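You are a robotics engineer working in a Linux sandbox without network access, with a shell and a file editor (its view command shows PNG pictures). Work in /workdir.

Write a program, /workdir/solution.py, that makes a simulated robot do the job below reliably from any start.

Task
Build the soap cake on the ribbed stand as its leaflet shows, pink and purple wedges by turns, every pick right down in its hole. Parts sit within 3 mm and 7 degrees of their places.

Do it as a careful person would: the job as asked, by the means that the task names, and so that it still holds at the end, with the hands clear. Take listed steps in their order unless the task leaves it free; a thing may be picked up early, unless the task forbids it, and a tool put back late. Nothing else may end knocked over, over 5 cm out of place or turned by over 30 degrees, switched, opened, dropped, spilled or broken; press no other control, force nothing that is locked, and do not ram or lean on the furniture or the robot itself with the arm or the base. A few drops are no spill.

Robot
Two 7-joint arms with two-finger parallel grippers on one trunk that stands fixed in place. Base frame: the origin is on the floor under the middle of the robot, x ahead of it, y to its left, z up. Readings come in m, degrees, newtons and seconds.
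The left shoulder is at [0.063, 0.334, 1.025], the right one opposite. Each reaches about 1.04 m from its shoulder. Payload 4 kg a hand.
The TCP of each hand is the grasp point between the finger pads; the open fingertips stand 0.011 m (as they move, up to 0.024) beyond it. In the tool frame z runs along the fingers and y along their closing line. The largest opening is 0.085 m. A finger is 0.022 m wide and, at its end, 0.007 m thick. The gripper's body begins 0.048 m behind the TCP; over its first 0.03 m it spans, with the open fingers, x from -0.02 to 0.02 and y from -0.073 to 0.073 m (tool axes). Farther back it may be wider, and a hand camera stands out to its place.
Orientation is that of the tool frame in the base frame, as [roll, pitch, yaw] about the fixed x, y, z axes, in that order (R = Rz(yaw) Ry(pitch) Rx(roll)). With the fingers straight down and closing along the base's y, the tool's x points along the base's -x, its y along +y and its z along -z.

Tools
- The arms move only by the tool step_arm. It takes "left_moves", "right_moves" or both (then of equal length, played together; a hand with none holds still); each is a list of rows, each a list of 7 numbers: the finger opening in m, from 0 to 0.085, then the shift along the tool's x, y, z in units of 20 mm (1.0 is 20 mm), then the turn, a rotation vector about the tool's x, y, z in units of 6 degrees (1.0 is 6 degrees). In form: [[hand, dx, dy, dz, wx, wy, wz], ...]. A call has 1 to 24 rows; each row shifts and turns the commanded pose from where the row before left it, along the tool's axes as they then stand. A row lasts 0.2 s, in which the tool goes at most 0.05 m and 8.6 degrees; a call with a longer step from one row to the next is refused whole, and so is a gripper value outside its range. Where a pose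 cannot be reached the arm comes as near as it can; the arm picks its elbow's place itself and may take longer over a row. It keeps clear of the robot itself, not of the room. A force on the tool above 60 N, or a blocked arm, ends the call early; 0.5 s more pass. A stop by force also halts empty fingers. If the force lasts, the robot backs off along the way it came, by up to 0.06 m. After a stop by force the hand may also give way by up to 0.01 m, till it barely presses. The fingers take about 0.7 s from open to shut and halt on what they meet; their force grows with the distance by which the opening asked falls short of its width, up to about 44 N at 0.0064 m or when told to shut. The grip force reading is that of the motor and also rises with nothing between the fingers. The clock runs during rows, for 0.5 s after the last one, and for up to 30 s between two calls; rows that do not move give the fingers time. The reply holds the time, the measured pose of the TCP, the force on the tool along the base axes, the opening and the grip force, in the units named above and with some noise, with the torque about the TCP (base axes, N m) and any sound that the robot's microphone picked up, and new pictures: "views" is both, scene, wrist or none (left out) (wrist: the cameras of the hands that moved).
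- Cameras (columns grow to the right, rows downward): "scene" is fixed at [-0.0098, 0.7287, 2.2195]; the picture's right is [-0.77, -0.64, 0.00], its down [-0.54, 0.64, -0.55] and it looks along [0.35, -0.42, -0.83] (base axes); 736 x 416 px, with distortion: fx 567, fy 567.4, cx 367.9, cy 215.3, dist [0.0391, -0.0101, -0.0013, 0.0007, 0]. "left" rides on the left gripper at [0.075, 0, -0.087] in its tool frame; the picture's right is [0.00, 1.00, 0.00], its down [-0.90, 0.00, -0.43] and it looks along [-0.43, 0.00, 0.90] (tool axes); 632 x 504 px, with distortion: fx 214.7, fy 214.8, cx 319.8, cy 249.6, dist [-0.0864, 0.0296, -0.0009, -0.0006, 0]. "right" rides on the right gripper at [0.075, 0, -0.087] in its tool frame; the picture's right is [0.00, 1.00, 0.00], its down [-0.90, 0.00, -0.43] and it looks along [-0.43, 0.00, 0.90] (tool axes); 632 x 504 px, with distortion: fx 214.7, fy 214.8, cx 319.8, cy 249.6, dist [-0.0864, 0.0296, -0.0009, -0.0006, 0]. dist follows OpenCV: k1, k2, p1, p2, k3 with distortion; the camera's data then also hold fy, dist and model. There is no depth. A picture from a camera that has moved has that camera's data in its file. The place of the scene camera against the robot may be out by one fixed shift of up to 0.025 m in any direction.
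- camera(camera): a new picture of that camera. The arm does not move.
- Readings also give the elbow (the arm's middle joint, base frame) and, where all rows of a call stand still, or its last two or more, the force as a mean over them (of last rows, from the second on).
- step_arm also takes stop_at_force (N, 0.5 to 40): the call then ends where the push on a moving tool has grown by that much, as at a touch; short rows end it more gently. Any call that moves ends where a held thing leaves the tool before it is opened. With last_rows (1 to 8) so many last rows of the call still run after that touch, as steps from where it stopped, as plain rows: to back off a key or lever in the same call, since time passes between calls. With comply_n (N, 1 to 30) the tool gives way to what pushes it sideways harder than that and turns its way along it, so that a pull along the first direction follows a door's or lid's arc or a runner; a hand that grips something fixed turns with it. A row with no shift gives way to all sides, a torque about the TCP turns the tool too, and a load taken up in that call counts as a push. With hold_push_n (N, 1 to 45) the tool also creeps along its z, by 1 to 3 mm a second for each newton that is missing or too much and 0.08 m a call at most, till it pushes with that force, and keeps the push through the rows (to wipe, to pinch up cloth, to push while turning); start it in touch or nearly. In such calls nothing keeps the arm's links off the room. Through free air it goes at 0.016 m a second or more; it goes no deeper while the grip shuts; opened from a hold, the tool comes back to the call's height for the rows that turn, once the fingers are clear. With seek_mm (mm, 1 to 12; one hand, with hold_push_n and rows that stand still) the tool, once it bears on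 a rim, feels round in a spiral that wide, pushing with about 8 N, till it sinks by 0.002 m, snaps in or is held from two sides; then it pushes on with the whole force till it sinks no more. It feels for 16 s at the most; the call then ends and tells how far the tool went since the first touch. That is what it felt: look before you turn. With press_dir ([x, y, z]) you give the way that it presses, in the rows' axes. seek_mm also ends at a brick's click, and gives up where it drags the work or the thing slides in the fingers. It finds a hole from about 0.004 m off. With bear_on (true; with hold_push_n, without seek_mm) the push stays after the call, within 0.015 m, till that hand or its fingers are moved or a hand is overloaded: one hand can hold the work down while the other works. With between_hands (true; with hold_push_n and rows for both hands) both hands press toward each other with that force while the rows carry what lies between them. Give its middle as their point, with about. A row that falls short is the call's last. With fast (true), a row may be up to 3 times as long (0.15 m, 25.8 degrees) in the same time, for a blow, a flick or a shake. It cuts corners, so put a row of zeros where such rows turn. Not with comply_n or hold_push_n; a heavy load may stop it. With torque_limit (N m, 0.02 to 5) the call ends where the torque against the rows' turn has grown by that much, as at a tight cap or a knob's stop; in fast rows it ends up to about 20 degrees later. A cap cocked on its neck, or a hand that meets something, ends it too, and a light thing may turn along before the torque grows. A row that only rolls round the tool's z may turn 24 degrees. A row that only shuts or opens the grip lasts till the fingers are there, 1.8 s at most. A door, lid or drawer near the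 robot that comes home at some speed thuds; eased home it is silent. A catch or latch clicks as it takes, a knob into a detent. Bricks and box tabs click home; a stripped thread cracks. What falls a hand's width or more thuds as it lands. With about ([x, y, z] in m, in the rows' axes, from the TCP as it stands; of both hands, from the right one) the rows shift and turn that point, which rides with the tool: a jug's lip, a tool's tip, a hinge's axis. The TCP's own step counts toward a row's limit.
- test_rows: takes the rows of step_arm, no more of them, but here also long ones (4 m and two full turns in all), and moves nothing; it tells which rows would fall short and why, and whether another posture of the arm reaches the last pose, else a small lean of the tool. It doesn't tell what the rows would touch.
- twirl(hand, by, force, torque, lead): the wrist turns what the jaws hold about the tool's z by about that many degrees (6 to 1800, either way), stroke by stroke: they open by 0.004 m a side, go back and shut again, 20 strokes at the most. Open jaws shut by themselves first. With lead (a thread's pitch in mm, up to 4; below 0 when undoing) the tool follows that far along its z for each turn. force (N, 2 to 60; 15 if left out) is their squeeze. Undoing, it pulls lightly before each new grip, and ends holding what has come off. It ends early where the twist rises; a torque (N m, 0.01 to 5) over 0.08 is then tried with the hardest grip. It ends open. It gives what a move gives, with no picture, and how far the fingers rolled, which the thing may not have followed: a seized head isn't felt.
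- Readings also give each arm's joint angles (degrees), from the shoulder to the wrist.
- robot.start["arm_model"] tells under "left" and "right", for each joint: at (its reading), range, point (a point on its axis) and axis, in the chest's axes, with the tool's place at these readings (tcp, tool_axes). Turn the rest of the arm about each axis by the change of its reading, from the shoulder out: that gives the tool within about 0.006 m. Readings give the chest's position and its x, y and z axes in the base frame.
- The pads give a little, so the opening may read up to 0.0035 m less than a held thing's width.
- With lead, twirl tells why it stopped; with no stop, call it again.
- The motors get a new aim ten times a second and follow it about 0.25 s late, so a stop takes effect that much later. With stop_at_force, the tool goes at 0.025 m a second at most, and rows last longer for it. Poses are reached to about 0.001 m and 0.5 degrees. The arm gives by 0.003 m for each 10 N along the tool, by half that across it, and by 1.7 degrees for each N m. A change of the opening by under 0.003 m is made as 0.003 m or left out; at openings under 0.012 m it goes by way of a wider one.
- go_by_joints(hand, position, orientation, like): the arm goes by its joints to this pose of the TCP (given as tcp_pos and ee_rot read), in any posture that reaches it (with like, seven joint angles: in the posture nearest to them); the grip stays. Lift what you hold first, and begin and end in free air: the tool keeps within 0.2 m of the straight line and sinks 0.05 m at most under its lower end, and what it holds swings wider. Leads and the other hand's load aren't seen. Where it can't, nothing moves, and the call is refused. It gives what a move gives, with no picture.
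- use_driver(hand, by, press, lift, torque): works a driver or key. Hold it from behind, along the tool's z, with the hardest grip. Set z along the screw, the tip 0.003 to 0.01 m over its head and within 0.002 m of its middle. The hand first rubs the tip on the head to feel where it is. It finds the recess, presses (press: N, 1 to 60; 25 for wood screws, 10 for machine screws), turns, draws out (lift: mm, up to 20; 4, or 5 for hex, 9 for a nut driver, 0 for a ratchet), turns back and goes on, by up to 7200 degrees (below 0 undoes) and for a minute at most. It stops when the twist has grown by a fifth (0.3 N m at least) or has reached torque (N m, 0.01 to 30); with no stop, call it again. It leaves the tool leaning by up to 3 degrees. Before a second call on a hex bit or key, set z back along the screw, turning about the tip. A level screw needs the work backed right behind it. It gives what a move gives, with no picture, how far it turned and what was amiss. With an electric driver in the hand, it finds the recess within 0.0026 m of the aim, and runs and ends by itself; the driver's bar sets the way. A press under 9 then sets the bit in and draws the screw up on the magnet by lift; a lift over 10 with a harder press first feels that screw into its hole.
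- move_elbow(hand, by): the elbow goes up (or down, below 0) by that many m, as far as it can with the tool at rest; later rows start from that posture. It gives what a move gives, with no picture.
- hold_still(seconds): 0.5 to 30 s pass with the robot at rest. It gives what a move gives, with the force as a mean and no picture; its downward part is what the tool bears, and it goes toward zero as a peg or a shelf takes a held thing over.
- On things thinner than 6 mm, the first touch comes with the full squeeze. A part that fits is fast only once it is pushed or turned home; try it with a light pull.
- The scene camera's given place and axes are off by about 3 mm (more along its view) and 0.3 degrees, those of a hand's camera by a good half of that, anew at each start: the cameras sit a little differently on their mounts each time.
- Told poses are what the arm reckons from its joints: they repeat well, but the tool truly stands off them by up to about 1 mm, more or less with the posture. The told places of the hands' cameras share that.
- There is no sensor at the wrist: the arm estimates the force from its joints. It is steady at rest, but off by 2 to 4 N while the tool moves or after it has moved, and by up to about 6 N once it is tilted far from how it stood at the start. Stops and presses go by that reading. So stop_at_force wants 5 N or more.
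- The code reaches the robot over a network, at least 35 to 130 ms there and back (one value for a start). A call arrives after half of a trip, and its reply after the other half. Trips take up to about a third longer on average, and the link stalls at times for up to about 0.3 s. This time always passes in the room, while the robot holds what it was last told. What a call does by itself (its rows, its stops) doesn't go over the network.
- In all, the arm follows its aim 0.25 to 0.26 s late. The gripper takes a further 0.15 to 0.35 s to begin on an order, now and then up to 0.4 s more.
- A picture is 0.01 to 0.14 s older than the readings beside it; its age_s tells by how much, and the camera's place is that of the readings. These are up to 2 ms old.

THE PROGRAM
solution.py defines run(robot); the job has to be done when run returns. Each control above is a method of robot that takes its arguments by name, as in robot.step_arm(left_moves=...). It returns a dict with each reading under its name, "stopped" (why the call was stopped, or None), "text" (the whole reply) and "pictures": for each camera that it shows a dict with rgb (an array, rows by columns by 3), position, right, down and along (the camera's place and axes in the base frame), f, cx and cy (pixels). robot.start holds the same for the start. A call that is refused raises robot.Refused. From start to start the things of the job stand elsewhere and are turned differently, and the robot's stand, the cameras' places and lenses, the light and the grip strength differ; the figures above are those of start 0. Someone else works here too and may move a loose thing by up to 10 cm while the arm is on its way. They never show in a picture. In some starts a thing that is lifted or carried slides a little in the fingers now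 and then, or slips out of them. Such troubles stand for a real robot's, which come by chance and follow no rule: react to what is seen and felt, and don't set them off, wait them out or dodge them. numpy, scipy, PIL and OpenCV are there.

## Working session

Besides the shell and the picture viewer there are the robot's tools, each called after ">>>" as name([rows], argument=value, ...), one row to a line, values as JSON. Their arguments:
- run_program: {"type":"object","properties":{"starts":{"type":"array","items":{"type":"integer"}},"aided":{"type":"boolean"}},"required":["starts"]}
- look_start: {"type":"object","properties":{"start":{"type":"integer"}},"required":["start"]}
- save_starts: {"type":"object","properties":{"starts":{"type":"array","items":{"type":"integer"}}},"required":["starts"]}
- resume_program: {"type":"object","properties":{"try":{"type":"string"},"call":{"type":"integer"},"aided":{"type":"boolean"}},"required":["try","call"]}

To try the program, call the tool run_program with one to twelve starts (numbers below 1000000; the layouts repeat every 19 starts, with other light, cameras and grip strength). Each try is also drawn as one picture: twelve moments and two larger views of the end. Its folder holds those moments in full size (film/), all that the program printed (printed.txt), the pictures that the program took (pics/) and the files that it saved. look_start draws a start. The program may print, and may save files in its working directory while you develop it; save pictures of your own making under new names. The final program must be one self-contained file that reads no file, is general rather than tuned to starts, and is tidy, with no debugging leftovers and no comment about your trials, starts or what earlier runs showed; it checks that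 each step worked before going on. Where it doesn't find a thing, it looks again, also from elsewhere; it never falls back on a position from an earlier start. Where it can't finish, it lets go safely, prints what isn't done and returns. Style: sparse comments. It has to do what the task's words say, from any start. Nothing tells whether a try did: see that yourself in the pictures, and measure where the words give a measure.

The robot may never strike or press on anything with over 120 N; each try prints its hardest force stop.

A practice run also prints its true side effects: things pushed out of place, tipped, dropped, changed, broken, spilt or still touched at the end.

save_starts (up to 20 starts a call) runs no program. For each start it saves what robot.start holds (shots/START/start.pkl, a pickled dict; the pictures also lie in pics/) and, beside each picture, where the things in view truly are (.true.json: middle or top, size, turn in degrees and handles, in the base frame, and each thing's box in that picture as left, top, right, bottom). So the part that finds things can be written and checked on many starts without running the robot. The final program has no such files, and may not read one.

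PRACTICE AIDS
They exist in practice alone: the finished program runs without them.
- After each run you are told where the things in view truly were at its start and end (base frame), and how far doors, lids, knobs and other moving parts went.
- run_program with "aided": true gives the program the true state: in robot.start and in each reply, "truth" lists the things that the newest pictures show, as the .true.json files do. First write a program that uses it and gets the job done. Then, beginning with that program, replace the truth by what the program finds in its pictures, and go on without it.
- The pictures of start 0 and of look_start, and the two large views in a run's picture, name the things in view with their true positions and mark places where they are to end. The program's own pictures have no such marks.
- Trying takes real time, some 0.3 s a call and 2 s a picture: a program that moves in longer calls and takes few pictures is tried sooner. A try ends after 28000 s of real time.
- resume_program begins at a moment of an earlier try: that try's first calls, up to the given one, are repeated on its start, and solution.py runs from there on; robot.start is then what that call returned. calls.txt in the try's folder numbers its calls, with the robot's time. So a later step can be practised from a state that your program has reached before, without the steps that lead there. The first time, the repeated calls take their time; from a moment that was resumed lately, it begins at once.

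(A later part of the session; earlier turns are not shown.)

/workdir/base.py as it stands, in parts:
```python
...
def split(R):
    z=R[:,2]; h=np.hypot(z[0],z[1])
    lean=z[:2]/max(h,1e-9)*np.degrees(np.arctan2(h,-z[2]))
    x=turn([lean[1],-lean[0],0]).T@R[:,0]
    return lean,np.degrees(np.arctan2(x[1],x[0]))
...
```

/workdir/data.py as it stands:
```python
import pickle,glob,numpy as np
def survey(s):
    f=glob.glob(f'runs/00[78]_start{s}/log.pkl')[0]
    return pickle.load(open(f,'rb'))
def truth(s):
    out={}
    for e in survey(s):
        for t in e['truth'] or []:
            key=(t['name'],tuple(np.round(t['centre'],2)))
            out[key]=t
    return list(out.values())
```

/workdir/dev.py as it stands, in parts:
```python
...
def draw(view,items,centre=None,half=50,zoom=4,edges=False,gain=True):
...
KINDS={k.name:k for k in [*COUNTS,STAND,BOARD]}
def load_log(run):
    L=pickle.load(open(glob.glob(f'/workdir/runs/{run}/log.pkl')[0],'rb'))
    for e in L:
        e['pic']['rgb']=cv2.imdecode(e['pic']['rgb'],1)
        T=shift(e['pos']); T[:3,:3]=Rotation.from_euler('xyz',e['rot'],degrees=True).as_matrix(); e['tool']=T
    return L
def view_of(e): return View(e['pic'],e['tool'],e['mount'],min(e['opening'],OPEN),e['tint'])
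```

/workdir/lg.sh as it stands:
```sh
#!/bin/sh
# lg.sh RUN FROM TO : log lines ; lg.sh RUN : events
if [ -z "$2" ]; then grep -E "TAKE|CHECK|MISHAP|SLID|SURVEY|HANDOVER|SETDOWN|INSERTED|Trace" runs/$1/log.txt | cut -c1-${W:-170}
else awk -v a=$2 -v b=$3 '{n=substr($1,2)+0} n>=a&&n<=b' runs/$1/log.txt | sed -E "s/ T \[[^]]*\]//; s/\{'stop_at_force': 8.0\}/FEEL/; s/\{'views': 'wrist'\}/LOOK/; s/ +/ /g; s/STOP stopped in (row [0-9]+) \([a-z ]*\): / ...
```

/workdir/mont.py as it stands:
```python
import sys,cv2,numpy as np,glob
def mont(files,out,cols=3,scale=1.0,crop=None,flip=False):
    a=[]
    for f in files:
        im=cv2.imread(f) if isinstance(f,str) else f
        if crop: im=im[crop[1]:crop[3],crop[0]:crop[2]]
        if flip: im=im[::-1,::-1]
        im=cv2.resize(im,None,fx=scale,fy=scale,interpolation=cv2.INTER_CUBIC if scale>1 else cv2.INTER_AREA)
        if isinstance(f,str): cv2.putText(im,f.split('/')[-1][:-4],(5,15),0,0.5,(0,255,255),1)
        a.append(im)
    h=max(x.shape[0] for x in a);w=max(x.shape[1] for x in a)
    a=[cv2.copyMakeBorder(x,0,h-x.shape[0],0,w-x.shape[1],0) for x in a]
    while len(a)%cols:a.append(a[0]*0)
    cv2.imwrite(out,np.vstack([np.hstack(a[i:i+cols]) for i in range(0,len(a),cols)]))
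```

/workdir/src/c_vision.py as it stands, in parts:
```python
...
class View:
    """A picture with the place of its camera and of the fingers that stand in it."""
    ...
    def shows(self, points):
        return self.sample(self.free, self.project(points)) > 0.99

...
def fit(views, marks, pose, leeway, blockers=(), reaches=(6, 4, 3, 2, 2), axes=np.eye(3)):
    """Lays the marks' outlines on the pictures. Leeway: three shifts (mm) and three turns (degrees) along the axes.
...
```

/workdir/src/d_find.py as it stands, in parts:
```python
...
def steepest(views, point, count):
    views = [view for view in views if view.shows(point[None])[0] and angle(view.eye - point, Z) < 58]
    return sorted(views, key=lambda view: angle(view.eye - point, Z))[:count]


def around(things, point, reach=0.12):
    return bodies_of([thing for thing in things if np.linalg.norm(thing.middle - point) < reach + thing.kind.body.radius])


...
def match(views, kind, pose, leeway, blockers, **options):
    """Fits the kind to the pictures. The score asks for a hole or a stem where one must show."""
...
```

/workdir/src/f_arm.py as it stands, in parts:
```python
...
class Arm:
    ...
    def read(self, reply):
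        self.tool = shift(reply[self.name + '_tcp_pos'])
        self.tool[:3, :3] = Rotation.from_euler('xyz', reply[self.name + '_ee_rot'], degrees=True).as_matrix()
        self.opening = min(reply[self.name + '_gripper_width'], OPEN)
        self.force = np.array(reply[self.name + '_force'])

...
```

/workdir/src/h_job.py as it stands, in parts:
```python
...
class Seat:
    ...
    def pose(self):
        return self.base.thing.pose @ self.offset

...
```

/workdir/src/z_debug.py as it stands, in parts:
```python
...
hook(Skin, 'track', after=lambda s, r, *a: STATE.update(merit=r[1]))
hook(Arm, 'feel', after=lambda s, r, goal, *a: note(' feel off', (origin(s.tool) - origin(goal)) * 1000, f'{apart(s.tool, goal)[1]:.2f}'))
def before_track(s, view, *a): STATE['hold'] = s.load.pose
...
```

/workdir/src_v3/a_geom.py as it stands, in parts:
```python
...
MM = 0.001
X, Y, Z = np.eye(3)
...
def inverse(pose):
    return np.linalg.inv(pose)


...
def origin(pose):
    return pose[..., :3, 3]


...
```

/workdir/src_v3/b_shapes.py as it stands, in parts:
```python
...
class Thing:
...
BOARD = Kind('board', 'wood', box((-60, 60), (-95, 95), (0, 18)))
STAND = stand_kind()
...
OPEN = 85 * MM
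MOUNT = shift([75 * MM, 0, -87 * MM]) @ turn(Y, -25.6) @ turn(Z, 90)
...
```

```bash
cd /workdir && export OMP_NUM_THREADS=1 OPENBLAS_NUM_THREADS=1 && cat > ends.py <<'E'
from dev import *
# ends.py RUN : the finished cakes as the last pictures show them, and true heights
ims=[]
for d in sorted(glob.glob(f'runs/{sys.argv[1]}*'),key=lambda d:int(d.split('start')[1])):
    L=load_log(d[5:]);S=L[-12:];c=origin([p for n,p in S[-1]['things'] if n=='stand'][0])+0.05*Z
    P=c+np.array([[.08,0,0],[-.08,0,0],[0,.08,0],[0,-.08,0],[0,0,0],[0,0,.05]])
    V=sorted([view_of(e) for e in S],key=lambda v:-v.shows(P).sum()+np.linalg.norm(v.eye-c))
    im=cv2.resize(draw(V[0],[],c,150,2),(300,300),interpolation=cv2.INTER_AREA)
    cv2.putText(im,d.split('start')[1],(4,22),0,0.8,(0,0,255),2);ims.append(im)
    last={}
    for e in L[-30:]:
        for t in e['truth'] or []:
            if t['name'].split()[0] in('tall','fluted','big'): last[t['name'][:3]]=(np.round(np.array(t['centre'])*1000).astype(int).tolist(),t.get('tilt'))
    print(d[5:],(c*1000).round(1)[:2],last)
ims+=[0*ims[0]]*(-len(ims)%5)
cv2.imwrite('v/ends.png',np.vstack([np.hstack(ims[i:i+5]) for i in range(0,len(ims),5)]))
E
python ends.py 014; for s in 29 34 38; do echo == $s; grep -E "MISHAP" runs/014_start$s/log.txt; done; W=170 ./lg.sh 014_start29 | head -30
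```

```text
014_start4 [739.9 -84.8] {}
014_start27 [690.8 -34.9] {}
014_start29 [689.2  66. ] {}
014_start31 [690.2 -84.6] {'tal': ([691, -86, 807], 0)}
014_start33 [690.4 115.2] {}
014_start34 [689.9  15.4] {'tal': ([690, 14, 807], 0)}
014_start35 [690.5  65. ] {'tal': ([691, 65, 807], 0), 'flu': ([691, 64, 848], 0)}
014_start37 [689.9  65.1] {}
014_start38 [690.5  64.5] {}
== 29
[64] MISHAP the pink wedge is not where it was
[163] MISHAP the pink wedge has moved
[202] MISHAP the pink wedge has moved
[241] MISHAP the pink wedge has moved
[663] MISHAP the cream peony does not go into its place
== 34
[34] MISHAP the pink wedge is not where it was
[181] MISHAP the left arm did not get where it was sent
== 38
[329] MISHAP the purple wedge slipped out of the left hand
[660] MISHAP the left arm was stopped: stopped in row 4 (left hand): the held thing left the tool; the commanded pose is now the measured one
[661] MISHAP the tall round soap slipped out of the left hand
[764] MISHAP the right arm did not get where it was sent
[2] SURVEY
[28] TAKE pink wedge left at [533.1  300.08 762.39] err [-0.9   1.08  0.39] tilt 0.0/0 dyaw 0.3 hand tilt 0
[54] INSERTED calls 5 off [ 0.51  0.12 -0.41] F [-1.7 -0.1  2. ]
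[60] CHECK pink wedge [ 0.68 -0.84 -2.47] tilt 0.6 ok at [690.01 121.35 790.01] err [ 0.01  0.35 -2.99] tilt 0.6/0 dyaw -0.2
[60] TAKE pink wedge left at [502.63 445.86 762.57] err [-1.37  0.86 -0.43] tilt 0.0/0 dyaw 0.5 hand tilt 0
[64] MISHAP the pink wedge is not where it was
[67] SURVEY
[93] TAKE pink wedge left at [558.71 375.55 762.35] err [-1.29  0.55 -0.65] tilt 0.0/0 dyaw 0.1 hand tilt 0
[123] INSERTED calls 6 off [ 0.02 -0.71 -0.05] F [-0.5 -0.1  1.6]
[129] CHECK pink wedge [-0.35  0.38 -2.74] tilt 0.4 ok at [635.15  65.17 789.75] err [ 0.15  0.17 -2.25] tilt 0.4/0 dyaw 0.0
[129] TAKE pink wedge left at [550.38 222.9  762.08] err [-0.62  0.9   0.08] tilt 0.0/0 dyaw -0.0 hand tilt 8
[149] INSERTED calls 2 off [ 0.42 -0.71 -1.12] F [-1.1  1.   3.2]
[155] CHECK pink wedge [ 0.39  0.33 -2.47] tilt 0.5 ok at [689.6   10.83 790.02] err [-0.4   0.83 -1.98] tilt 0.5/0 dyaw -0.0
[155] TAKE pink wedge left at [523.5  148.39 762.06] err [-0.5   1.39  0.06] tilt 0.0/0 dyaw -0.3 hand tilt 23
[163] MISHAP the pink wedge has moved
[166] SURVEY
[192] TAKE pink wedge left at [523.46 148.55 761.98] err [-0.54  1.55 -0.02] tilt 0.0/0 dyaw -0.4 hand tilt 23
[202] MISHAP the pink wedge has moved
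[205] SURVEY
[231] TAKE pink wedge left at [523.58 148.49 762.13] err [-0.42  1.49  0.13] tilt 0.0/0 dyaw 0.0 hand tilt 23
[241] MISHAP the pink wedge has moved
[244] SURVEY
[270] TAKE pink wedge left at [523.4  148.07 762.03] err [-0.6   1.07  0.03] tilt 0.0/0 dyaw 0.1 hand tilt 30
[296] INSERTED calls 2 off [ 0.37 -0.71 -0.77] F [-4.   2.9  8.7]
[302] CHECK pink wedge [ 0.8  -0.12 -2.33] tilt 0.7 ok at [745.48  64.83 790.15] err [-0.52 -0.17 -1.85] tilt 0.7/0 dyaw 0.0
[302] TAKE purple wedge left at [ 541.43 -175.1   762.44] err [ 0.43 -0.1   0.44] tilt 0.0/0 dyaw 0.2 hand tilt 0
[326] INSERTED calls 2 off [ 0.26 -0.55  0.54] F [-2.4 -0.3  2.5]
[332] CHECK purple wedge [-0.67  1.07 -2.29] tilt 0.6 ok at [651.09 103.18 790.2 ] err [-0.91  0.18 -1.8 ] tilt 0.6/0 dyaw 0.1
[332] TAKE purple wedge right at [ 517.11 -274.12  762.37] err [ 0.11 -0.12  0.37] tilt 0.0/0 dyaw -0.3 hand tilt 0
[364] INSERTED calls 6 off [-0.25 -0.42  0.37] F [ 1.7 -0.3  1.6]
```

View /workdir/v/ends.png

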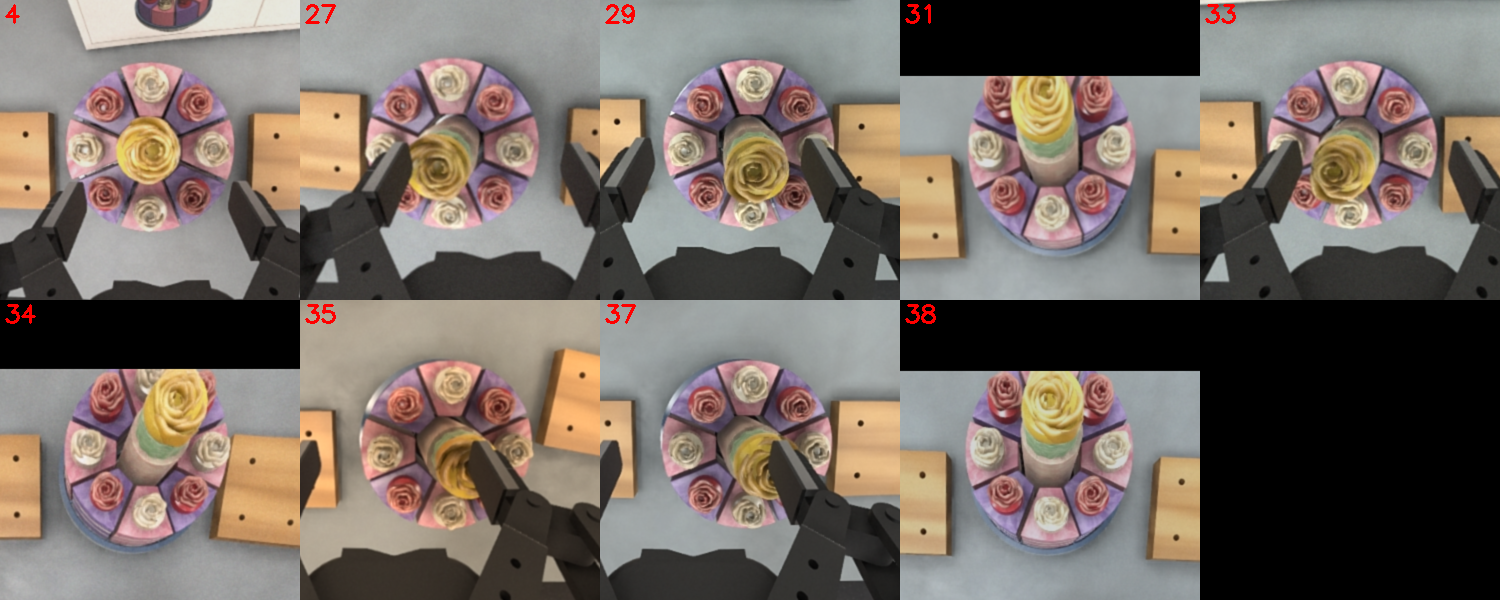

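```bash
cd /workdir && export OMP_NUM_THREADS=1 OPENBLAS_NUM_THREADS=1 && W=150 ./lg.sh 014_start29 156 163 | grep -v LOOK; W=150 ./lg.sh 014_start29 196 202 | grep refit;  W=150 ./lg.sh 014_start29 235 241 | grep refit; echo; W=150 ./lg.sh 014_start29 590 612 | grep -v "rows 1 "; W=150 ./lg.sh 014_start29 613 663 | grep -E "feel off" | awk '{printf "%s ", $0} END {print ""}' | sed 's/feel off//g' | cut -c1-900; echo; W=190 ./lg.sh 014_start34 176 183; echo; W=190 ./lg.sh 014_start38 759 766
```

```text
[156] 341s l rows 20 at [553.2 205.3 819.1] w 59.2 F [0.0, 0.0, 2.2] q [21 48 -9 83 30 64 46] 
[158] 344s l rows 9 at [433.7 174.5 818.1] w 59.2 F [-1.6, -0.7, 2.8] q [ 29 40 -10 102 29 57 32] 
[159] refit pink wedge 2 0.85 moved [-0.09 -0.57 -1.22] at [523.41 147.82 760.85] err [-0.59 0.82 -1.15] tilt 0.1/0 dyaw -0.2
[160] 347s l rows 8 at [523.4 144.2 827.6] w 59.2 F [-1.0, -0.5, 1.2] q [ 28 48 -10 81 28 68 40] 
[161] refit pink wedge 1 0.92 moved [ 0.38 -0.94 -0.46] at [523.79 146.88 761.6 ] err [-0.21 -0.12 -0.4 ] tilt 0.1/0 dyaw -0.1
[162] 351s l rows 11 FEEL at [522.8 144.4 779.2] w 59.2 F [-1.6, -0.6, 1.9] q [28 52 -9 82 29 63 38] 
[162] feel off [-0.6 0.15 0.62] 0.52
[163] refit pink wedge 1 0.00 moved [ 0.25 -1.4 -0.06] at [523.66 146.42 762. ] err [-0.34 -0.58 0. ] tilt 0.1/0 dyaw -1.5
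[163] MISHAP the pink wedge has moved
[198] refit pink wedge 2 0.93 moved [-0.14 -0.89 -1.22] at [523.32 147.66 760.75] err [-0.68 0.66 -1.25] tilt 0.1/0 dyaw 0.3
[200] refit pink wedge 1 0.95 moved [ 0.18 -0.92 -0.43] at [523.5 146.74 761.55] err [-0.5 -0.26 -0.45] tilt 0.1/0 dyaw -0.0
[202] refit pink wedge 1 0.00 moved [ 0.34 -0.76 -0.04] at [523.67 146.9 761.94] err [-0.33 -0.1 -0.06] tilt 0.1/0 dyaw -0.9
[237] refit pink wedge 2 0.91 moved [-0.24 -0.81 -1.29] at [523.34 147.68 760.84] err [-0.66 0.68 -1.16] tilt 0.2/0 dyaw 0.3
[239] refit pink wedge 1 0.90 moved [ 0.54 -1.66 -0.37] at [523.88 146.02 761.76] err [-0.12 -0.98 -0.24] tilt 0.1/0 dyaw 0.3
[241] refit pink wedge 1 0.00 moved [ 0.41 -2.33 -0.1 ] at [523.75 145.35 762.03] err [-0.25 -1.65 0.03] tilt 0.1/0 dyaw 0.1

[590] 1203s l rows 2 at [745.5 70.2 850.4] w 40.9 F [-1.5, 2.1, 2.6] q [ 15 60 -1 47 -14 62 -135] 
[591] 1204s l rows 2 at [744.3 70. 849. ] w 40.9 F [-0.8, 0.3, 1.5] q [ 15 60 0 47 -13 62 -135] 
[592] 1205s l rows 2 at [745.6 69.9 850.4] w 40.9 F [-1.4, 0.6, 2.8] q [ 16 60 0 47 -13 61 -135] 
[594] skin 1184 True
[595] 1209s l rows 6 at [745.4 70.3 870.1] w 31.1 F [-2.0, 0.7, 2.5] q [ 15 59 0 46 -14 63 -135] 
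[595] PUT cream peony [746.93 64.69 814.99]
[596] 1211s l rows 7 at [805.2 96.7 883.6] w 31.1 F [-0.7, 0.4, 1.5] q [ 13 67 1 26 -12 73 -132] 
[597] load 0.97 at [808.64 93.9 858.38] err [-0.36 1.9 -0.62] tilt 4.3/38 
[598] 1214s l rows 9 at [745.7 -23.2 883.5] w 31.1 F [-2.1, 1.1, 3.2] q [ 24 66 3 26 -12 75 -142] 
[599] load 0.95 at [747.45 -25.65 857.72] err [-0.55 1.35 -1.28] tilt 1.0/39 
[599] refit pink wedge 2 0.90 moved [ 0.33 0.28 -1.69] at [745.26 64.96 790.8 ] err [-0.74 -0.04 -1.2 ] tilt 0.0/0 dyaw 0.4
[599] base True seat [747.26 64.97 814.99] yaw 0.4
[600] 1217s l rows 8 at [745.9 68. 889.1] w 31.1 F [-1.2, 1.4, 1.0] q [ 17 60 2 38 -12 71 -134] 
[601] 1219s l rows 6 FEEL at [745.5 66.6 865.4] w 31.1 F [-2.4, 0.2, 3.1] q [ 17 60 2 42 -13 67 -133] 
[601] feel off [-0.37 -0.76 -0.42] 0.22
[602] load 0.96 at [747.07 64.25 839.87] err [ 0.07 2.25 -1.13] tilt 0.2/39 
[602] refit pink wedge 3 0.91 moved [ 0.13 0.06 -1.85] at [745.39 65.02 790.64] err [-0.61 0.02 -1.36] tilt 0.0/0 dyaw 0.4
[602] base True seat [747.39 65.03 814.99] yaw 0.4
[603] 1221s l rows 2 at [745.6 67.4 865.6] w 31.1 F [-2.2, -0.5, 2.4] q [ 17 60 2 42 -13 67 -133] 
[604] 1222s l rows 3 FEEL at [746.5 67.3 859.5] w 31.1 F [-2.5, -0.3, 1.4] q [ 17 61 2 41 -13 68 -133] 
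[604] feel off [ 0.49 -0.12 -0.32] 0.34
[605] 1223s l rows 2 at [745.6 67.6 859.8] w 31.1 F [-1.8, 1.2, 1.3] q [ 16 61 0 43 -11 66 -133] 
[606] 1226s l rows 16 FEEL at [746.1 68.1 852.1] w 31.1 F [-1.0, 1.7, 3.2] q [ 16 61 0 43 -11 66 -133] STOP row 10 the force on the tool changed by as
[606] feel off [ 0.09 0.68 14.28] 0.04
[607] 1227s l rows 2 at [745.7 68.1 858.4] w 31.1 F [-1.6, 0.4, 2.0] q [ 16 61 0 42 -11 66 -133] 
[608] 1228s l rows 2 FEEL at [747.3 65.4 859.3] w 31.1 F [-0.5, -1.0, 2.5] q [ 17 61 0 41 -11 67 -133] 
[608] feel off [0.04 0.15 0.48] 0.04
[609] 1230s l rows 16 FEEL at [747.5 65.4 852. ] w 31.1 F [-1.0, -1.2, 2.1] q [ 17 62 0 42 -11 66 -133] STOP row 11 the force on the tool changed by a
[609] feel off [ 0.24 0.15 14.18] 0.04
[610] 1231s l rows 2 at [747. 65.3 858.7] w 31.1 F [0.0, 0.4, 1.2] q [ 17 61 0 41 -11 67 -133] 
[611] 1232s l rows 3 FEEL at [745.2 69.5 858.7] w 31.1 F [-0.4, 0.6, 1.6] q [ 16 61 0 43 -11 66 -133] 
[611] feel off [ 0.45 -0.08 -0.12] 0.04
[612] 1233s l rows 2 at [744.3 69.6 859.2] w 31.1 F [-0.9, 0.5, 2.6] q [ 16 60 0 43 -11 66 -133] 
[616]  [-0.25 -0.28 14.38] 0.04 [618]  [ 0.23 0.33 -0.32] 0.04 [619]  [ 0.23 0.33 14.18] 0.04 [621]  [0.16 0.24 0.68] 0.46 [622]  [ 0.26 0.04 14.28] 0.13 [624]  [-0.02 0.71 -0.12] 0.13 [629]  [ 0.18 -0.59 14.18] 0.13 [631]  [0.41 0.26 0.28] 0.09 [636]  [ 0.31 -0.24 14.08] 0.10 [638]  [ 0.28 0.79 -0.02] 0.09 [642]  [ 0.38 0.09 14.18] 0.04 [644]  [0.11 0.08 0.08] 0.12 [645]  [ 0.41 -0.02 14.18] 0.04 [647]  [ 0. -0.5 -0.22] 0.04 [651]  [-0.3 -0.2 14.28] 0.12 [653]  [-0.11 0.17 -0.22] 0.24 [654]  [ 0.09 -0.13 14.08] 0.16 [656]  [ 0.43 -0.53 -0.12] 0.50 [658]  [ 0.03 0.67 14.18] 0.51 [660]  [ 0.16 -0.5 0.08] 0.27 [663]  [ 0.56 0.2 14.08] 0.30 

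[176] 385s l rows 6 at [510.2 378. 798.6] w 49.9 F [2.5, 0.2, -4.1] q [ 13 42 -1 109 48 43 47] 
[176] PUT pink wedge [747.45 15.32 770. ]
[177] 391s l rows 24 at [616.1 118. 894.4] w 49.9 F [2.7, 0.3, -0.7] q [ 17 43 4 74 -18 61 -42] 
[178] 394s l rows 11 at [655.2 20.1 908.4] w 49.9 F [0.8, 2.5, -3.3] q [ 18 50 8 62 -38 66 -88] 
[179] 394s l rows 1 LOOK at [655.2 20.1 908.6] w 49.9 F [0.9, 2.4, -3.2] q [ 18 50 8 62 -38 66 -88] 
[179] load 0.90 at [655.27 15.46 892.54] err [ 0.27 -0.54 -0.46] tilt 0.4/1 dyaw -0.3 
[180] 397s l rows 10 at [806.3 -40.1 855.9] w 49.9 F [3.4, 2.4, -1.5] q [ 18 73 9 25 -41 64 -98] 
[181] 398s l rows 3 FEEL at [804.4 -39.7 840.9] w 49.9 F [4.0, -0.6, -1.1] q [ 18 74 9 26 -41 64 -97] 
[181] feel off [-1.09 0.26 -7.64] 0.39
[181] MISHAP the left arm did not get where it was sent
[182] 400s l rows 5 at [799.5 -39.8 870.4] w 49.9 F [5.1, 0.2, -3.8] q [ 18 71 9 27 -40 65 -98] 
[182] SETDOWN
[183] 404s l rows 16 at [557.9 110.5 809.1] w 49.9 F [4.0, -0.4, -2.1] q [ 9 46 2 95 -46 46 -62] 

[759] 1469s l rows 16 at [499.9 479. 982. ] w 53.0 F [-0.6, -0.1, 0.8] q [-26 16 -5 102 -5 48 25] 
[760] 1470s l rows 0 at [500. 480.3 979.6] w 53.0 F [-0.6, 0.0, -0.5] q [-23 16 0 103 -8 48 27] 
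[761] 1476s r rows 19 at [ 747.7 -111.3 819.2] w 53.0 F [-1.4, -0.4, 0.5] q [17 51 0 79 -2 20 3] 
[762] 1476s r rows 1 LOOK at [ 747.4 -111.4 818.8] w 53.0 F [-1.4, -0.1, 0.7] q [17 51 0 79 -2 20 3] 
[763] 1480s r rows 10 at [869.1 8.8 823. ] w 53.0 F [-2.6, -0.4, 1.5] q [24 75 4 24 -2 50 -5] 
[764] 1482s r rows 2 FEEL at [866.7 8.5 814.9] w 53.0 F [-1.0, 0.2, 2.0] q [24 74 4 26 -2 48 -5] 
[764] feel off [-1.22 -0.07 -4.27] 0.07
[764] MISHAP the right arm did not get where it was sent
[765] 1483s r rows 4 at [866.8 8.5 845.8] w 53.0 F [-1.7, 0.6, 0.5] q [24 73 4 24 -2 52 -5] 
[766] 1488s r rows 23 at [ 500. -481. 978.4] w 53.0 F [-2.8, -0.2, 2.3] q [-22 16 1 103 -9 47 28] 
```

```bash
cd /workdir && export OMP_NUM_THREADS=1 OPENBLAS_NUM_THREADS=1 && W=170 ./lg.sh 014_start29 | awk '{n=substr($1,2)+0} n>=500&&n<=760'; W=150 ./lg.sh 014_start29 545 589 | grep -vE "LOOK" | grep -E "feel off|refit|load|CHECK|base|INS"; cat > t14.py <<'E'
from dev import *
L=load_log(sys.argv[1])
ims=[]
for n in map(int,sys.argv[3:]):
    e=min(L,key=lambda e:abs(e['n']-n));v=view_of(e)
    T=[Thing(KINDS[k],p) for k,p in e['things']]
    if e['load']: T.append(Thing(KINDS[e['load'][0]],e['tool']@e['load'][1]))
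    t=min([t for t in T if sys.argv[2] in t.kind.name],key=lambda t:np.linalg.norm(t.middle-origin(e['tool'])))
    im=draw(v,[(t.kind.marks,t.pose)],t.middle,90,2,gain=False);cv2.putText(im,str(e['n']),(4,22),0,0.7,(0,0,255),2);ims.append(im)
ims+=[0*ims[0]]*(-len(ims)%4 if len(ims)>4 else 0)
cv2.imwrite('v/a.png',np.vstack([np.hstack(ims[i:i+4]) for i in range(0,len(ims),4)]))
E
python t14.py 014_start29 pink 161 163 202 241
```

```text
[501] INSERTED calls 6 off [-0.07 -0.43 -0.31] F [-1.4  0.2  5.8]
[507] CHECK cream peony [ 1.09  0.57 -0.73] tilt 0.3 ok at [632.2   64.95 817.27] err [-0.8   0.95 -0.73] tilt 0.3/0
[507] TAKE cream peony left at [637.69 286.   760.87] err [-1.31  1.   -0.13] tilt 0.0/0 hand tilt 7
[533] INSERTED calls 3 off [ 0.47 -0.24 -0.74] F [-3.1  0.8 10.5]
[539] CHECK cream peony [ 0.99  0.19 -2.26] tilt 0.5 ok at [689.96 123.23 815.75] err [-0.04  0.23 -2.25] tilt 0.5/0
[539] TAKE cream peony left at [756.7  313.7  752.49] err [ 0.7   1.7  -2.51] tilt 40.8/0 hand tilt 20
[543] TAKE cream peony left at [754.46 313.7  752.45] err [-1.54  1.7  -2.55] tilt 40.8/0 hand tilt 13
[573] INSERTED calls 7 off [ 0.23 -0.01  6.47] F [-3.2  1.2  6.2]
[579] CHECK cream peony [-0.36  1.2   7.27] tilt 0.6 REJECTED at [747.38  66.1  825.26] err [ 0.38  1.1  -1.74] tilt 0.6/40
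[579] TAKE cream peony left at [747.31  66.09 825.2 ] err [ 0.31  1.09 -1.8 ] tilt 1.9/40 hand tilt 14
[584] CHECK cream peony [0.21 1.33 6.48] tilt 3.9 REJECTED at [747.11  66.22 824.46] err [ 0.11  1.22 -2.54] tilt 3.9/40
[663] MISHAP the cream peony does not go into its place
[664] SETDOWN
[671] SURVEY
[697] TAKE cream peony left at [562.39  -0.26 752.32] err [ 0.39 -0.26  0.32] tilt 40.8/40 hand tilt 19
[727] INSERTED calls 4 off [-0.07 -0.1  -0.24] F [-4.8  2.7 12.4]
[733] CHECK cream peony [ 1.27 -2.02 -2.78] tilt 2.4 ok at [748.41  63.08 815.21] err [-0.59  0.08 -2.79] tilt 2.4/0
[733] TAKE red peony right at [ 671.51 -283.92  755.1 ] err [0.51 0.08 0.1 ] tilt 0.0/0 hand tilt 8
[547] refit cream peony 2 0.66 moved [ 0.44 -0.19 0.15] at [754.82 313.35 752.57] err [-1.18 1.35 -2.43] tilt 40.3/0
[549] refit cream peony 1 0.74 moved [-0.65 0.23 0.09] at [754.15 313.56 752.51] err [-1.85 1.56 -2.49] tilt 40.3/0
[550] feel off [0.61 0.17 0.65] 0.33
[551] refit cream peony 1 0.72 moved [-0.69 0.37 0.07] at [754.14 313.74 752.49] err [-1.86 1.74 -2.51] tilt 40.3/0
[551] refit cream peony 4 0.68 moved [-0.25 0.04 0.63] at [754.61 313.36 753. ] err [-1.39 1.36 -2. ] tilt 39.6/0
[560] load 0.64 at [628.33 155.39 857.44] err [ 0.33 0.39 -2.56] tilt 0.3/39 
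[562] load 0.66 at [808.21 95.49 857.83] err [ 0.21 0.49 -3.17] tilt 0.7/40 
[562] refit pink wedge 2 0.91 moved [-0.24 -0.23 -0.78] at [745.86 65.03 791.71] err [-0.14 0.03 -0.29] tilt 0.0/0 dyaw 0.0
[562] base True seat [747.86 65.03 814.99] yaw 0.0
[564] feel off [-0.12 0.18 -0.53] 0.33
[565] load 0.65 at [747.76 65.09 839.77] err [-0.24 0.09 -2.23] tilt 0.1/40 
[565] refit pink wedge 3 0.87 moved [-0.11 -0. -0.82] at [745.75 65.03 791.68] err [-0.25 0.03 -0.32] tilt 0.0/0 dyaw -0.4
[565] base True seat [747.76 65.01 814.99] yaw -0.4
[567] feel off [ 0.33 0.39 -0.23] 0.14
[572] feel off [ 0.13 -0.01 12.57] 0.19
[573] INSERTED calls 7 off [ 0.23 -0.01 6.47] F [-3.2 1.2 6.2]
[579] refit pink wedge 2 0.50 moved [-0.03 -0.16 -0.38] at [745.73 64.87 792.12] err [-0.27 -0.13 0.12] tilt 0.0/0 dyaw 1.4
[579] base True seat [747.73 64.91 814.99] yaw 1.4
[579] refit cream peony 2 0.74 moved [-0.66 1.1 0.62] at [747.36 66.02 825.12] err [ 0.36 1.02 -1.88] tilt 0.3/40
[579] refit cream peony 2 0.74 moved [-0.62 1.16 0.76] at [747.38 66.1 825.26] err [ 0.38 1.1 -1.74] tilt 0.6/40
[579] CHECK cream peony [-0.36 1.2 7.27] tilt 0.6 REJECTED at [747.38 66.1 825.26] err [ 0.38 1.1 -1.74] tilt 0.6/40
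[579] refit cream peony 2 0.75 moved [-0.62 1.11 0.66] at [747.34 66.05 825.16] err [ 0.34 1.05 -1.84] tilt 1.0/40
[579] refit cream peony 2 0.75 moved [-0.56 1.12 0.7 ] at [747.31 66.09 825.2 ] err [ 0.31 1.09 -1.8 ] tilt 1.9/40
[584] refit cream peony 2 0.62 moved [-0.31 0.41 -0.58] at [747.08 66.31 824.62] err [ 0.08 1.31 -2.38] tilt 1.8/40
[584] refit pink wedge 2 0.54 moved [-0.8 -0.19 -0.61] at [744.93 64.68 791.88] err [-1.07 -0.32 -0.12] tilt 0.0/0 dyaw 0.5
[584] base True seat [746.93 64.69 814.99] yaw 0.5
[584] refit cream peony 2 0.61 moved [-0.02 0.14 -0.16] at [747.12 66.31 824.46] err [ 0.12 1.31 -2.54] tilt 2.8/40
[584] refit cream peony 2 0.63 moved [-0.11 0.17 -0.16] at [747.11 66.22 824.46] err [ 0.11 1.22 -2.54] tilt 3.9/40
[584] CHECK cream peony [0.21 1.33 6.48] tilt 3.9 REJECTED at [747.11 66.22 824.46] err [ 0.11 1.22 -2.54] tilt 3.9/40
[586] refit cream peony 1 0.62 moved [-0.61 -0.52 0.01] at [746.46 65.79 824.62] err [-0.54 0.79 -2.38] tilt 1.8/40
[587] feel off [ 0.24 0.65 -0.28] 0.28
[588] refit cream peony 1 0.53 moved [-0.31 -0.22 0.01] at [746.77 66.09 824.63] err [-0.23 1.09 -2.37] tilt 1.8/40
[588] refit cream peony 4 0.59 moved [-0.28 -0.02 0.1 ] at [746.91 66.14 824.73] err [-0.09 1.14 -2.27] tilt 2.9/40
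```

View /workdir/v/a.png

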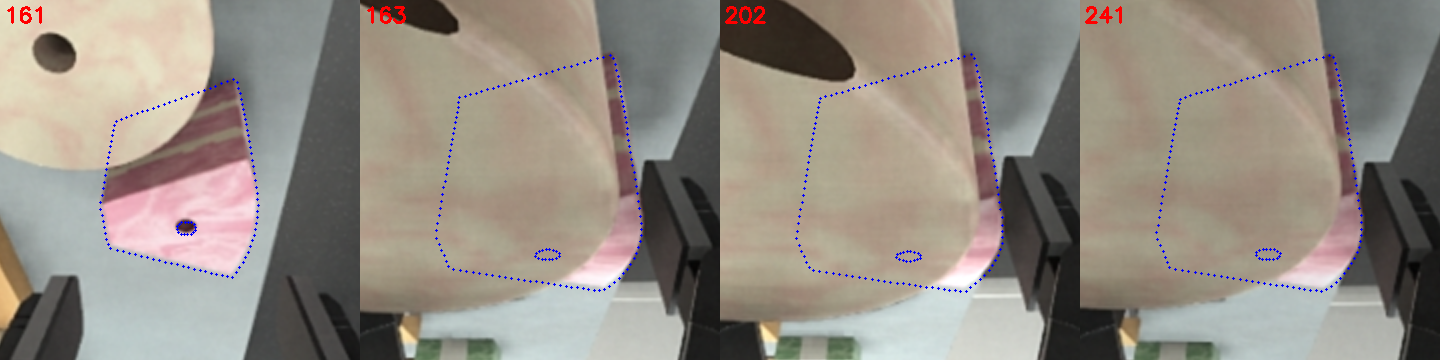

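```bash
cd /workdir && cat > st.py <<'E'
import re,glob,sys,numpy as np
for d in sorted(sum([glob.glob(f'runs/{r}*') for r in sys.argv[1:]],[])):
    L=open(d+'/log.txt').read().split('\n');arm='l';Z={'l':[],'r':[]};bad=[];last=None;ins=[]
    for l in L:
        m=re.match(r'\[(\d+)\]\s+\d+s ([lr]) ',l)
        if m: arm=m[2]
        if 'TAKE' in l: last=l;flag=False
        m=re.search(r'CHECK .* ok at .* err \[\s*(\S+)\s+(\S+)\s+([-\d.]+)',l)
        if m and 'wedge' in l: Z[arm].append(float(m[3]))
        m=re.search(r'^\[(\d+)\]  load .* tilt ([\d.]+)/(\d+)',l)
        if m and abs(float(m[2])-float(m[3]))>15 and not flag: bad.append((m[1],last.split()[2],m[2],m[3]));flag=True
        m=re.search(r'INSERTED calls (\d+)',l)
        if m: ins.append(int(m[1]))
    print(d[5:],{k:round(np.mean(v),1) for k,v in Z.items() if v},bad,'long inserts',[i for i in ins if i>10],'rej',sum('REJECTED' in l for l in L))
E
python st.py 012 013 014; export OMP_NUM_THREADS=1; python t14.py 014_start29 cream 541 543 545 547 549 551 554 560
```

```text
012_start1 {'l': np.float64(-0.1), 'r': np.float64(-0.1)} [] long inserts [] rej 0
012_start13 {'l': np.float64(-1.0), 'r': np.float64(-0.2)} [] long inserts [] rej 0
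012_start17 {'l': np.float64(-0.7), 'r': np.float64(-0.3)} [] long inserts [11] rej 0
012_start2 {'l': np.float64(-0.2), 'r': np.float64(-1.7)} [] long inserts [] rej 0
012_start3 {'l': np.float64(-0.7), 'r': np.float64(-0.5)} [] long inserts [] rej 0
012_start5 {'l': np.float64(-1.0), 'r': np.float64(-0.3)} [] long inserts [] rej 0
013_start1 {'l': np.float64(-0.2), 'r': np.float64(-0.1)} [] long inserts [] rej 0
013_start11 {'l': np.float64(-0.4)} [] long inserts [] rej 0
013_start4 {'r': np.float64(-1.8)} [] long inserts [] rej 1
013_start6 {'l': np.float64(-0.8), 'r': np.float64(0.0)} [] long inserts [] rej 0
013_start7 {'l': np.float64(-1.1), 'r': np.float64(-0.6)} [] long inserts [] rej 0
013_start9 {'l': np.float64(-0.3), 'r': np.float64(-0.5)} [] long inserts [] rej 0
014_start27 {'l': np.float64(-1.0), 'r': np.float64(-0.7)} [] long inserts [] rej 0
014_start29 {'l': np.float64(-2.1), 'r': np.float64(-0.4)} [('560', 'cream', '0.3', '39'), ('597', 'cream', '4.3', '38')] long inserts [] rej 2
014_start31 {'l': np.float64(-0.7), 'r': np.float64(0.0)} [] long inserts [] rej 0
014_start33 {'l': np.float64(-0.6)} [] long inserts [] rej 0
014_start34 {'l': np.float64(-1.0), 'r': np.float64(-0.3)} [] long inserts [] rej 0
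014_start35 {'l': np.float64(-0.2), 'r': np.float64(-0.3)} [] long inserts [] rej 0
014_start37 {'l': np.float64(-0.7), 'r': np.float64(-0.4)} [] long inserts [] rej 0
014_start38 {'l': np.float64(-0.5), 'r': np.float64(-0.2)} [] long inserts [] rej 0
014_start4 {'l': np.float64(-0.9), 'r': np.float64(-1.6)} [] long inserts [12] rej 0
```

View /workdir/v/a.png

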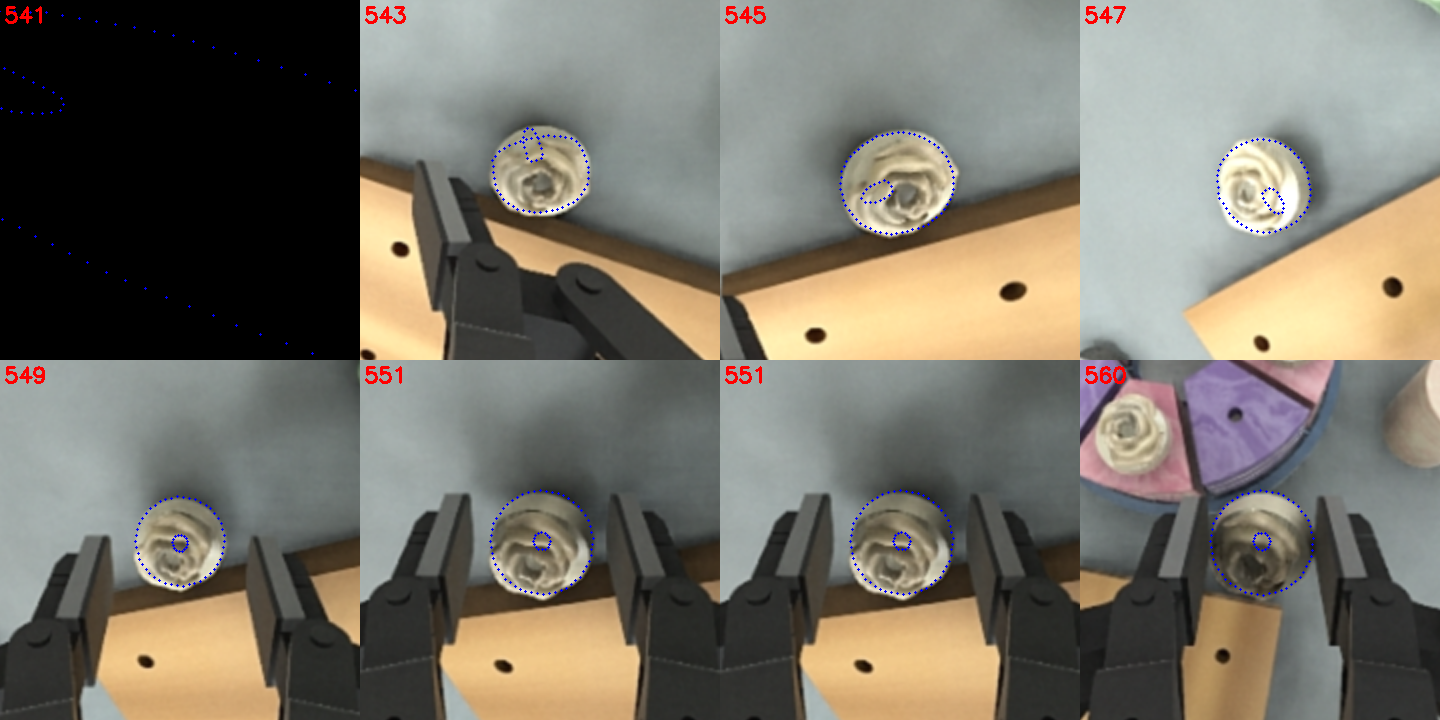

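```bash
cd /workdir && export OMP_NUM_THREADS=1 OPENBLAS_NUM_THREADS=1 && cat > t15.py <<'E'
from dev import *
from multiprocessing import Pool
import re
def one(d):
    cv2.setNumThreads(1);L=load_log(d);out=[]
    M={};T={}
    for e in L:
        if e['tint'] is not None: M[e['name']]=e['mount'];T[e['name']]=e['tint']
    things=[Thing(KINDS[n],p) for n,p in L[12]['things']]
    arm='l';Zs={'l':[],'r':[]}
    for l in open(f'runs/{d}/log.txt'):
        m=re.match(r'\[(\d+)\]\s+\d+s ([lr]) ',l)
        if m: arm=m[2]
        m=re.search(r'CHECK .* ok at \[\s*(\S+)\s+(\S+)\s+([-\d.]+)',l)
        if m and 'wedge' in l: Zs[arm].append(float(m[3])-792.5)
    for name in('left','right'):
        V=[View(e['pic'],e['tool'],M[name],min(e['opening'],OPEN),T[name]) for e in L[:12] if e['name']==name]
        dz=[];
        for t in things:
            if t.kind.hole and not t.kind.stem and t.pose[2,2]>0.99:
                W=steepest(V,t.middle,5)
                if len(W)<2: continue
                bl=around([o for o in things if o is not t],t.middle)
                f=match(W,t.kind,t.pose,(5,5,5,.01,.01,3),bl)
                if f.score>0.5: dz.append((f.middle-t.middle)[2]/MM)
        st=things[0];W=steepest(V,st.middle,5)
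        p,fd=fit(W,STAND.marks,st.pose,(5,5,5,.01,.01,3))
        b=[(match(steepest(V,t.middle,5),BOARD,t.pose,(5,5,5,.01,.01,3),[]).middle-t.middle)[2]/MM for t in things if t.kind is BOARD and len(steepest(V,t.middle,5))>1]
        mm=origin(inverse(MOUNT)@M[name])/MM
        out.append((d,name[0],np.mean(Zs[name[0]]) if Zs[name[0]] else np.nan,np.median(dz),np.std(dz),(p-st.pose)[2,3]/MM,np.mean(b) if b else np.nan,*mm))
    return out
if __name__=='__main__':
    D=[d[5:] for r in sys.argv[1:] for d in sorted(glob.glob(f'runs/{r}*'))]
    with Pool(2) as p: R=sum(p.map(one,D,1),[])
    for r in R: print(r[0][4:],r[1],' '.join('%5.1f'%v for v in r[2:]))
    A=np.array([r[2:] for r in R]);A=A[np.isfinite(A[:,:4]).all(1)]
    for c in(1,3): print(np.corrcoef(A[:,0],A[:,c])[0,1],np.mean(A[:,0]-A[:,c]),np.std(A[:,0]-A[:,c]),np.std(A[:,0]))
E
python t15.py 012 013 014
```

```text
start1 l  -0.6  -0.7   0.2   0.5  -0.2   1.6   0.7  -2.7
start1 r  -0.6  -0.6   0.2   0.3  -0.9   0.3  -0.8  -0.3
start13 l  -1.3  -0.2   0.4  -0.8  -1.2   1.4   0.2  -3.0
start13 r  -0.7  -0.2   0.2  -0.1  -0.5   0.2  -1.3  -5.0
start17 l  -1.1  -0.6   0.3  -0.4  -1.0  -1.0   1.5  -2.6
start17 r  -0.8  -1.3   0.7  -0.8  -1.6  -0.2  -0.0  -1.6
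start2 l  -0.7  -0.2   0.6  -0.6  -0.6   0.9  -0.4   0.9
start2 r  -2.1  -1.7   0.9  -2.0  -2.9   0.2  -0.7   0.1
start3 l  -1.0  -0.4   0.4  -0.6  -0.9   0.1  -1.0   1.1
start3 r  -1.0  -0.8   0.2  -0.8  -0.6  -2.1   1.4  -0.6
start5 l  -1.3  -0.5   0.2  -0.3  -0.9   2.0   1.6  -1.1
start5 r  -0.8  -0.2   0.4   0.6   0.7  -1.8  -1.0   1.1
start1 l  -0.7  -0.6   0.3   0.7  -0.1   1.6   0.7  -2.7
start1 r  -0.6  -0.5   0.2   0.5  -0.6   0.3  -0.8  -0.4
start11 l  -0.7  -0.1   0.8  -0.1  -1.2  -0.2   0.9  -4.4
start11 r   nan  -0.1   0.9   0.1  -0.6   0.3   0.5  -0.6
start4 l   nan  -1.1   0.4  -1.5  -1.8   0.0   1.0  -0.7
start4 r  -2.0  -0.7   0.4  -0.8  -2.0  -2.1   0.1  -3.9
start6 l  -1.1  -0.4   0.1   0.0  -0.5  -1.5  -0.9   0.4
start6 r  -0.5  -0.3   0.5   0.9   0.8   0.6   1.9   4.3
start7 l  -1.4  -0.6   0.3  -0.6  -0.9  -0.4   1.6  -0.6
start7 r  -1.1  -1.1   0.3  -1.3  -1.4  -2.1  -1.7  -0.8
start9 l  -0.8   0.1   0.4   0.0  -0.4  -1.6   1.1   1.2
start9 r  -0.9  -0.7   0.2  -0.6  -1.1  -0.4   1.3  -1.1
start27 l  -1.5  -1.5   0.7  -2.1  -2.3  -0.3  -0.6   3.2
start27 r  -1.0  -0.6   0.4   0.1  -0.9  -0.8  -0.0   2.1
start29 l  -2.5  -0.8   1.0  -2.4  -2.4   0.1  -2.1   0.7
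start29 r  -0.9  -0.4   0.7  -0.6  -0.7   2.0   0.4  -0.6
start31 l  -1.2  -0.8   0.3  -0.7  -0.8  -0.4  -0.4   2.4
start31 r  -0.3  -0.5   0.5  -0.0  -0.5   0.5   0.6  -0.8
start33 l  -1.0  -0.2   0.7   0.2  -1.1   0.9  -0.2   0.3
start33 r   nan  -0.2   0.1   0.4  -0.5   1.6   0.9  -0.6
start34 l  -1.3  -0.9   0.2  -0.6  -1.7   1.5  -1.8  -2.5
start34 r  -0.8  -0.2   0.4  -0.0  -0.5   1.8  -1.7  -1.4
start35 l  -0.5  -0.4   0.1   0.6  -0.5   0.2  -0.0   1.4
start35 r  -0.8  -0.4   0.1   0.2   0.2   2.1   0.7   0.4
start37 l  -1.1  -0.2   0.2   0.0  -0.4   1.1  -1.3   0.9
start37 r  -0.9  -0.8   0.3  -0.5  -0.2   0.9  -0.3   0.0
start38 l  -0.9  -0.9   0.6  -0.1  -0.8   0.3   0.1   1.3
start38 r  -0.7  -0.5   0.5   0.5   0.3   2.8  -0.5   2.2
start4 l  -1.4  -1.2   0.4  -1.6  -1.8   0.0   1.0  -0.7
start4 r  -2.0  -0.8   0.3  -0.7  -1.9  -2.1   0.1  -3.9
0.47737529594331596 -0.43019840899045125 0.43402067069405437 0.4544470840332089
0.7729974789414569 -0.6787707954721038 0.49854522910322396 0.4544470840332089
```

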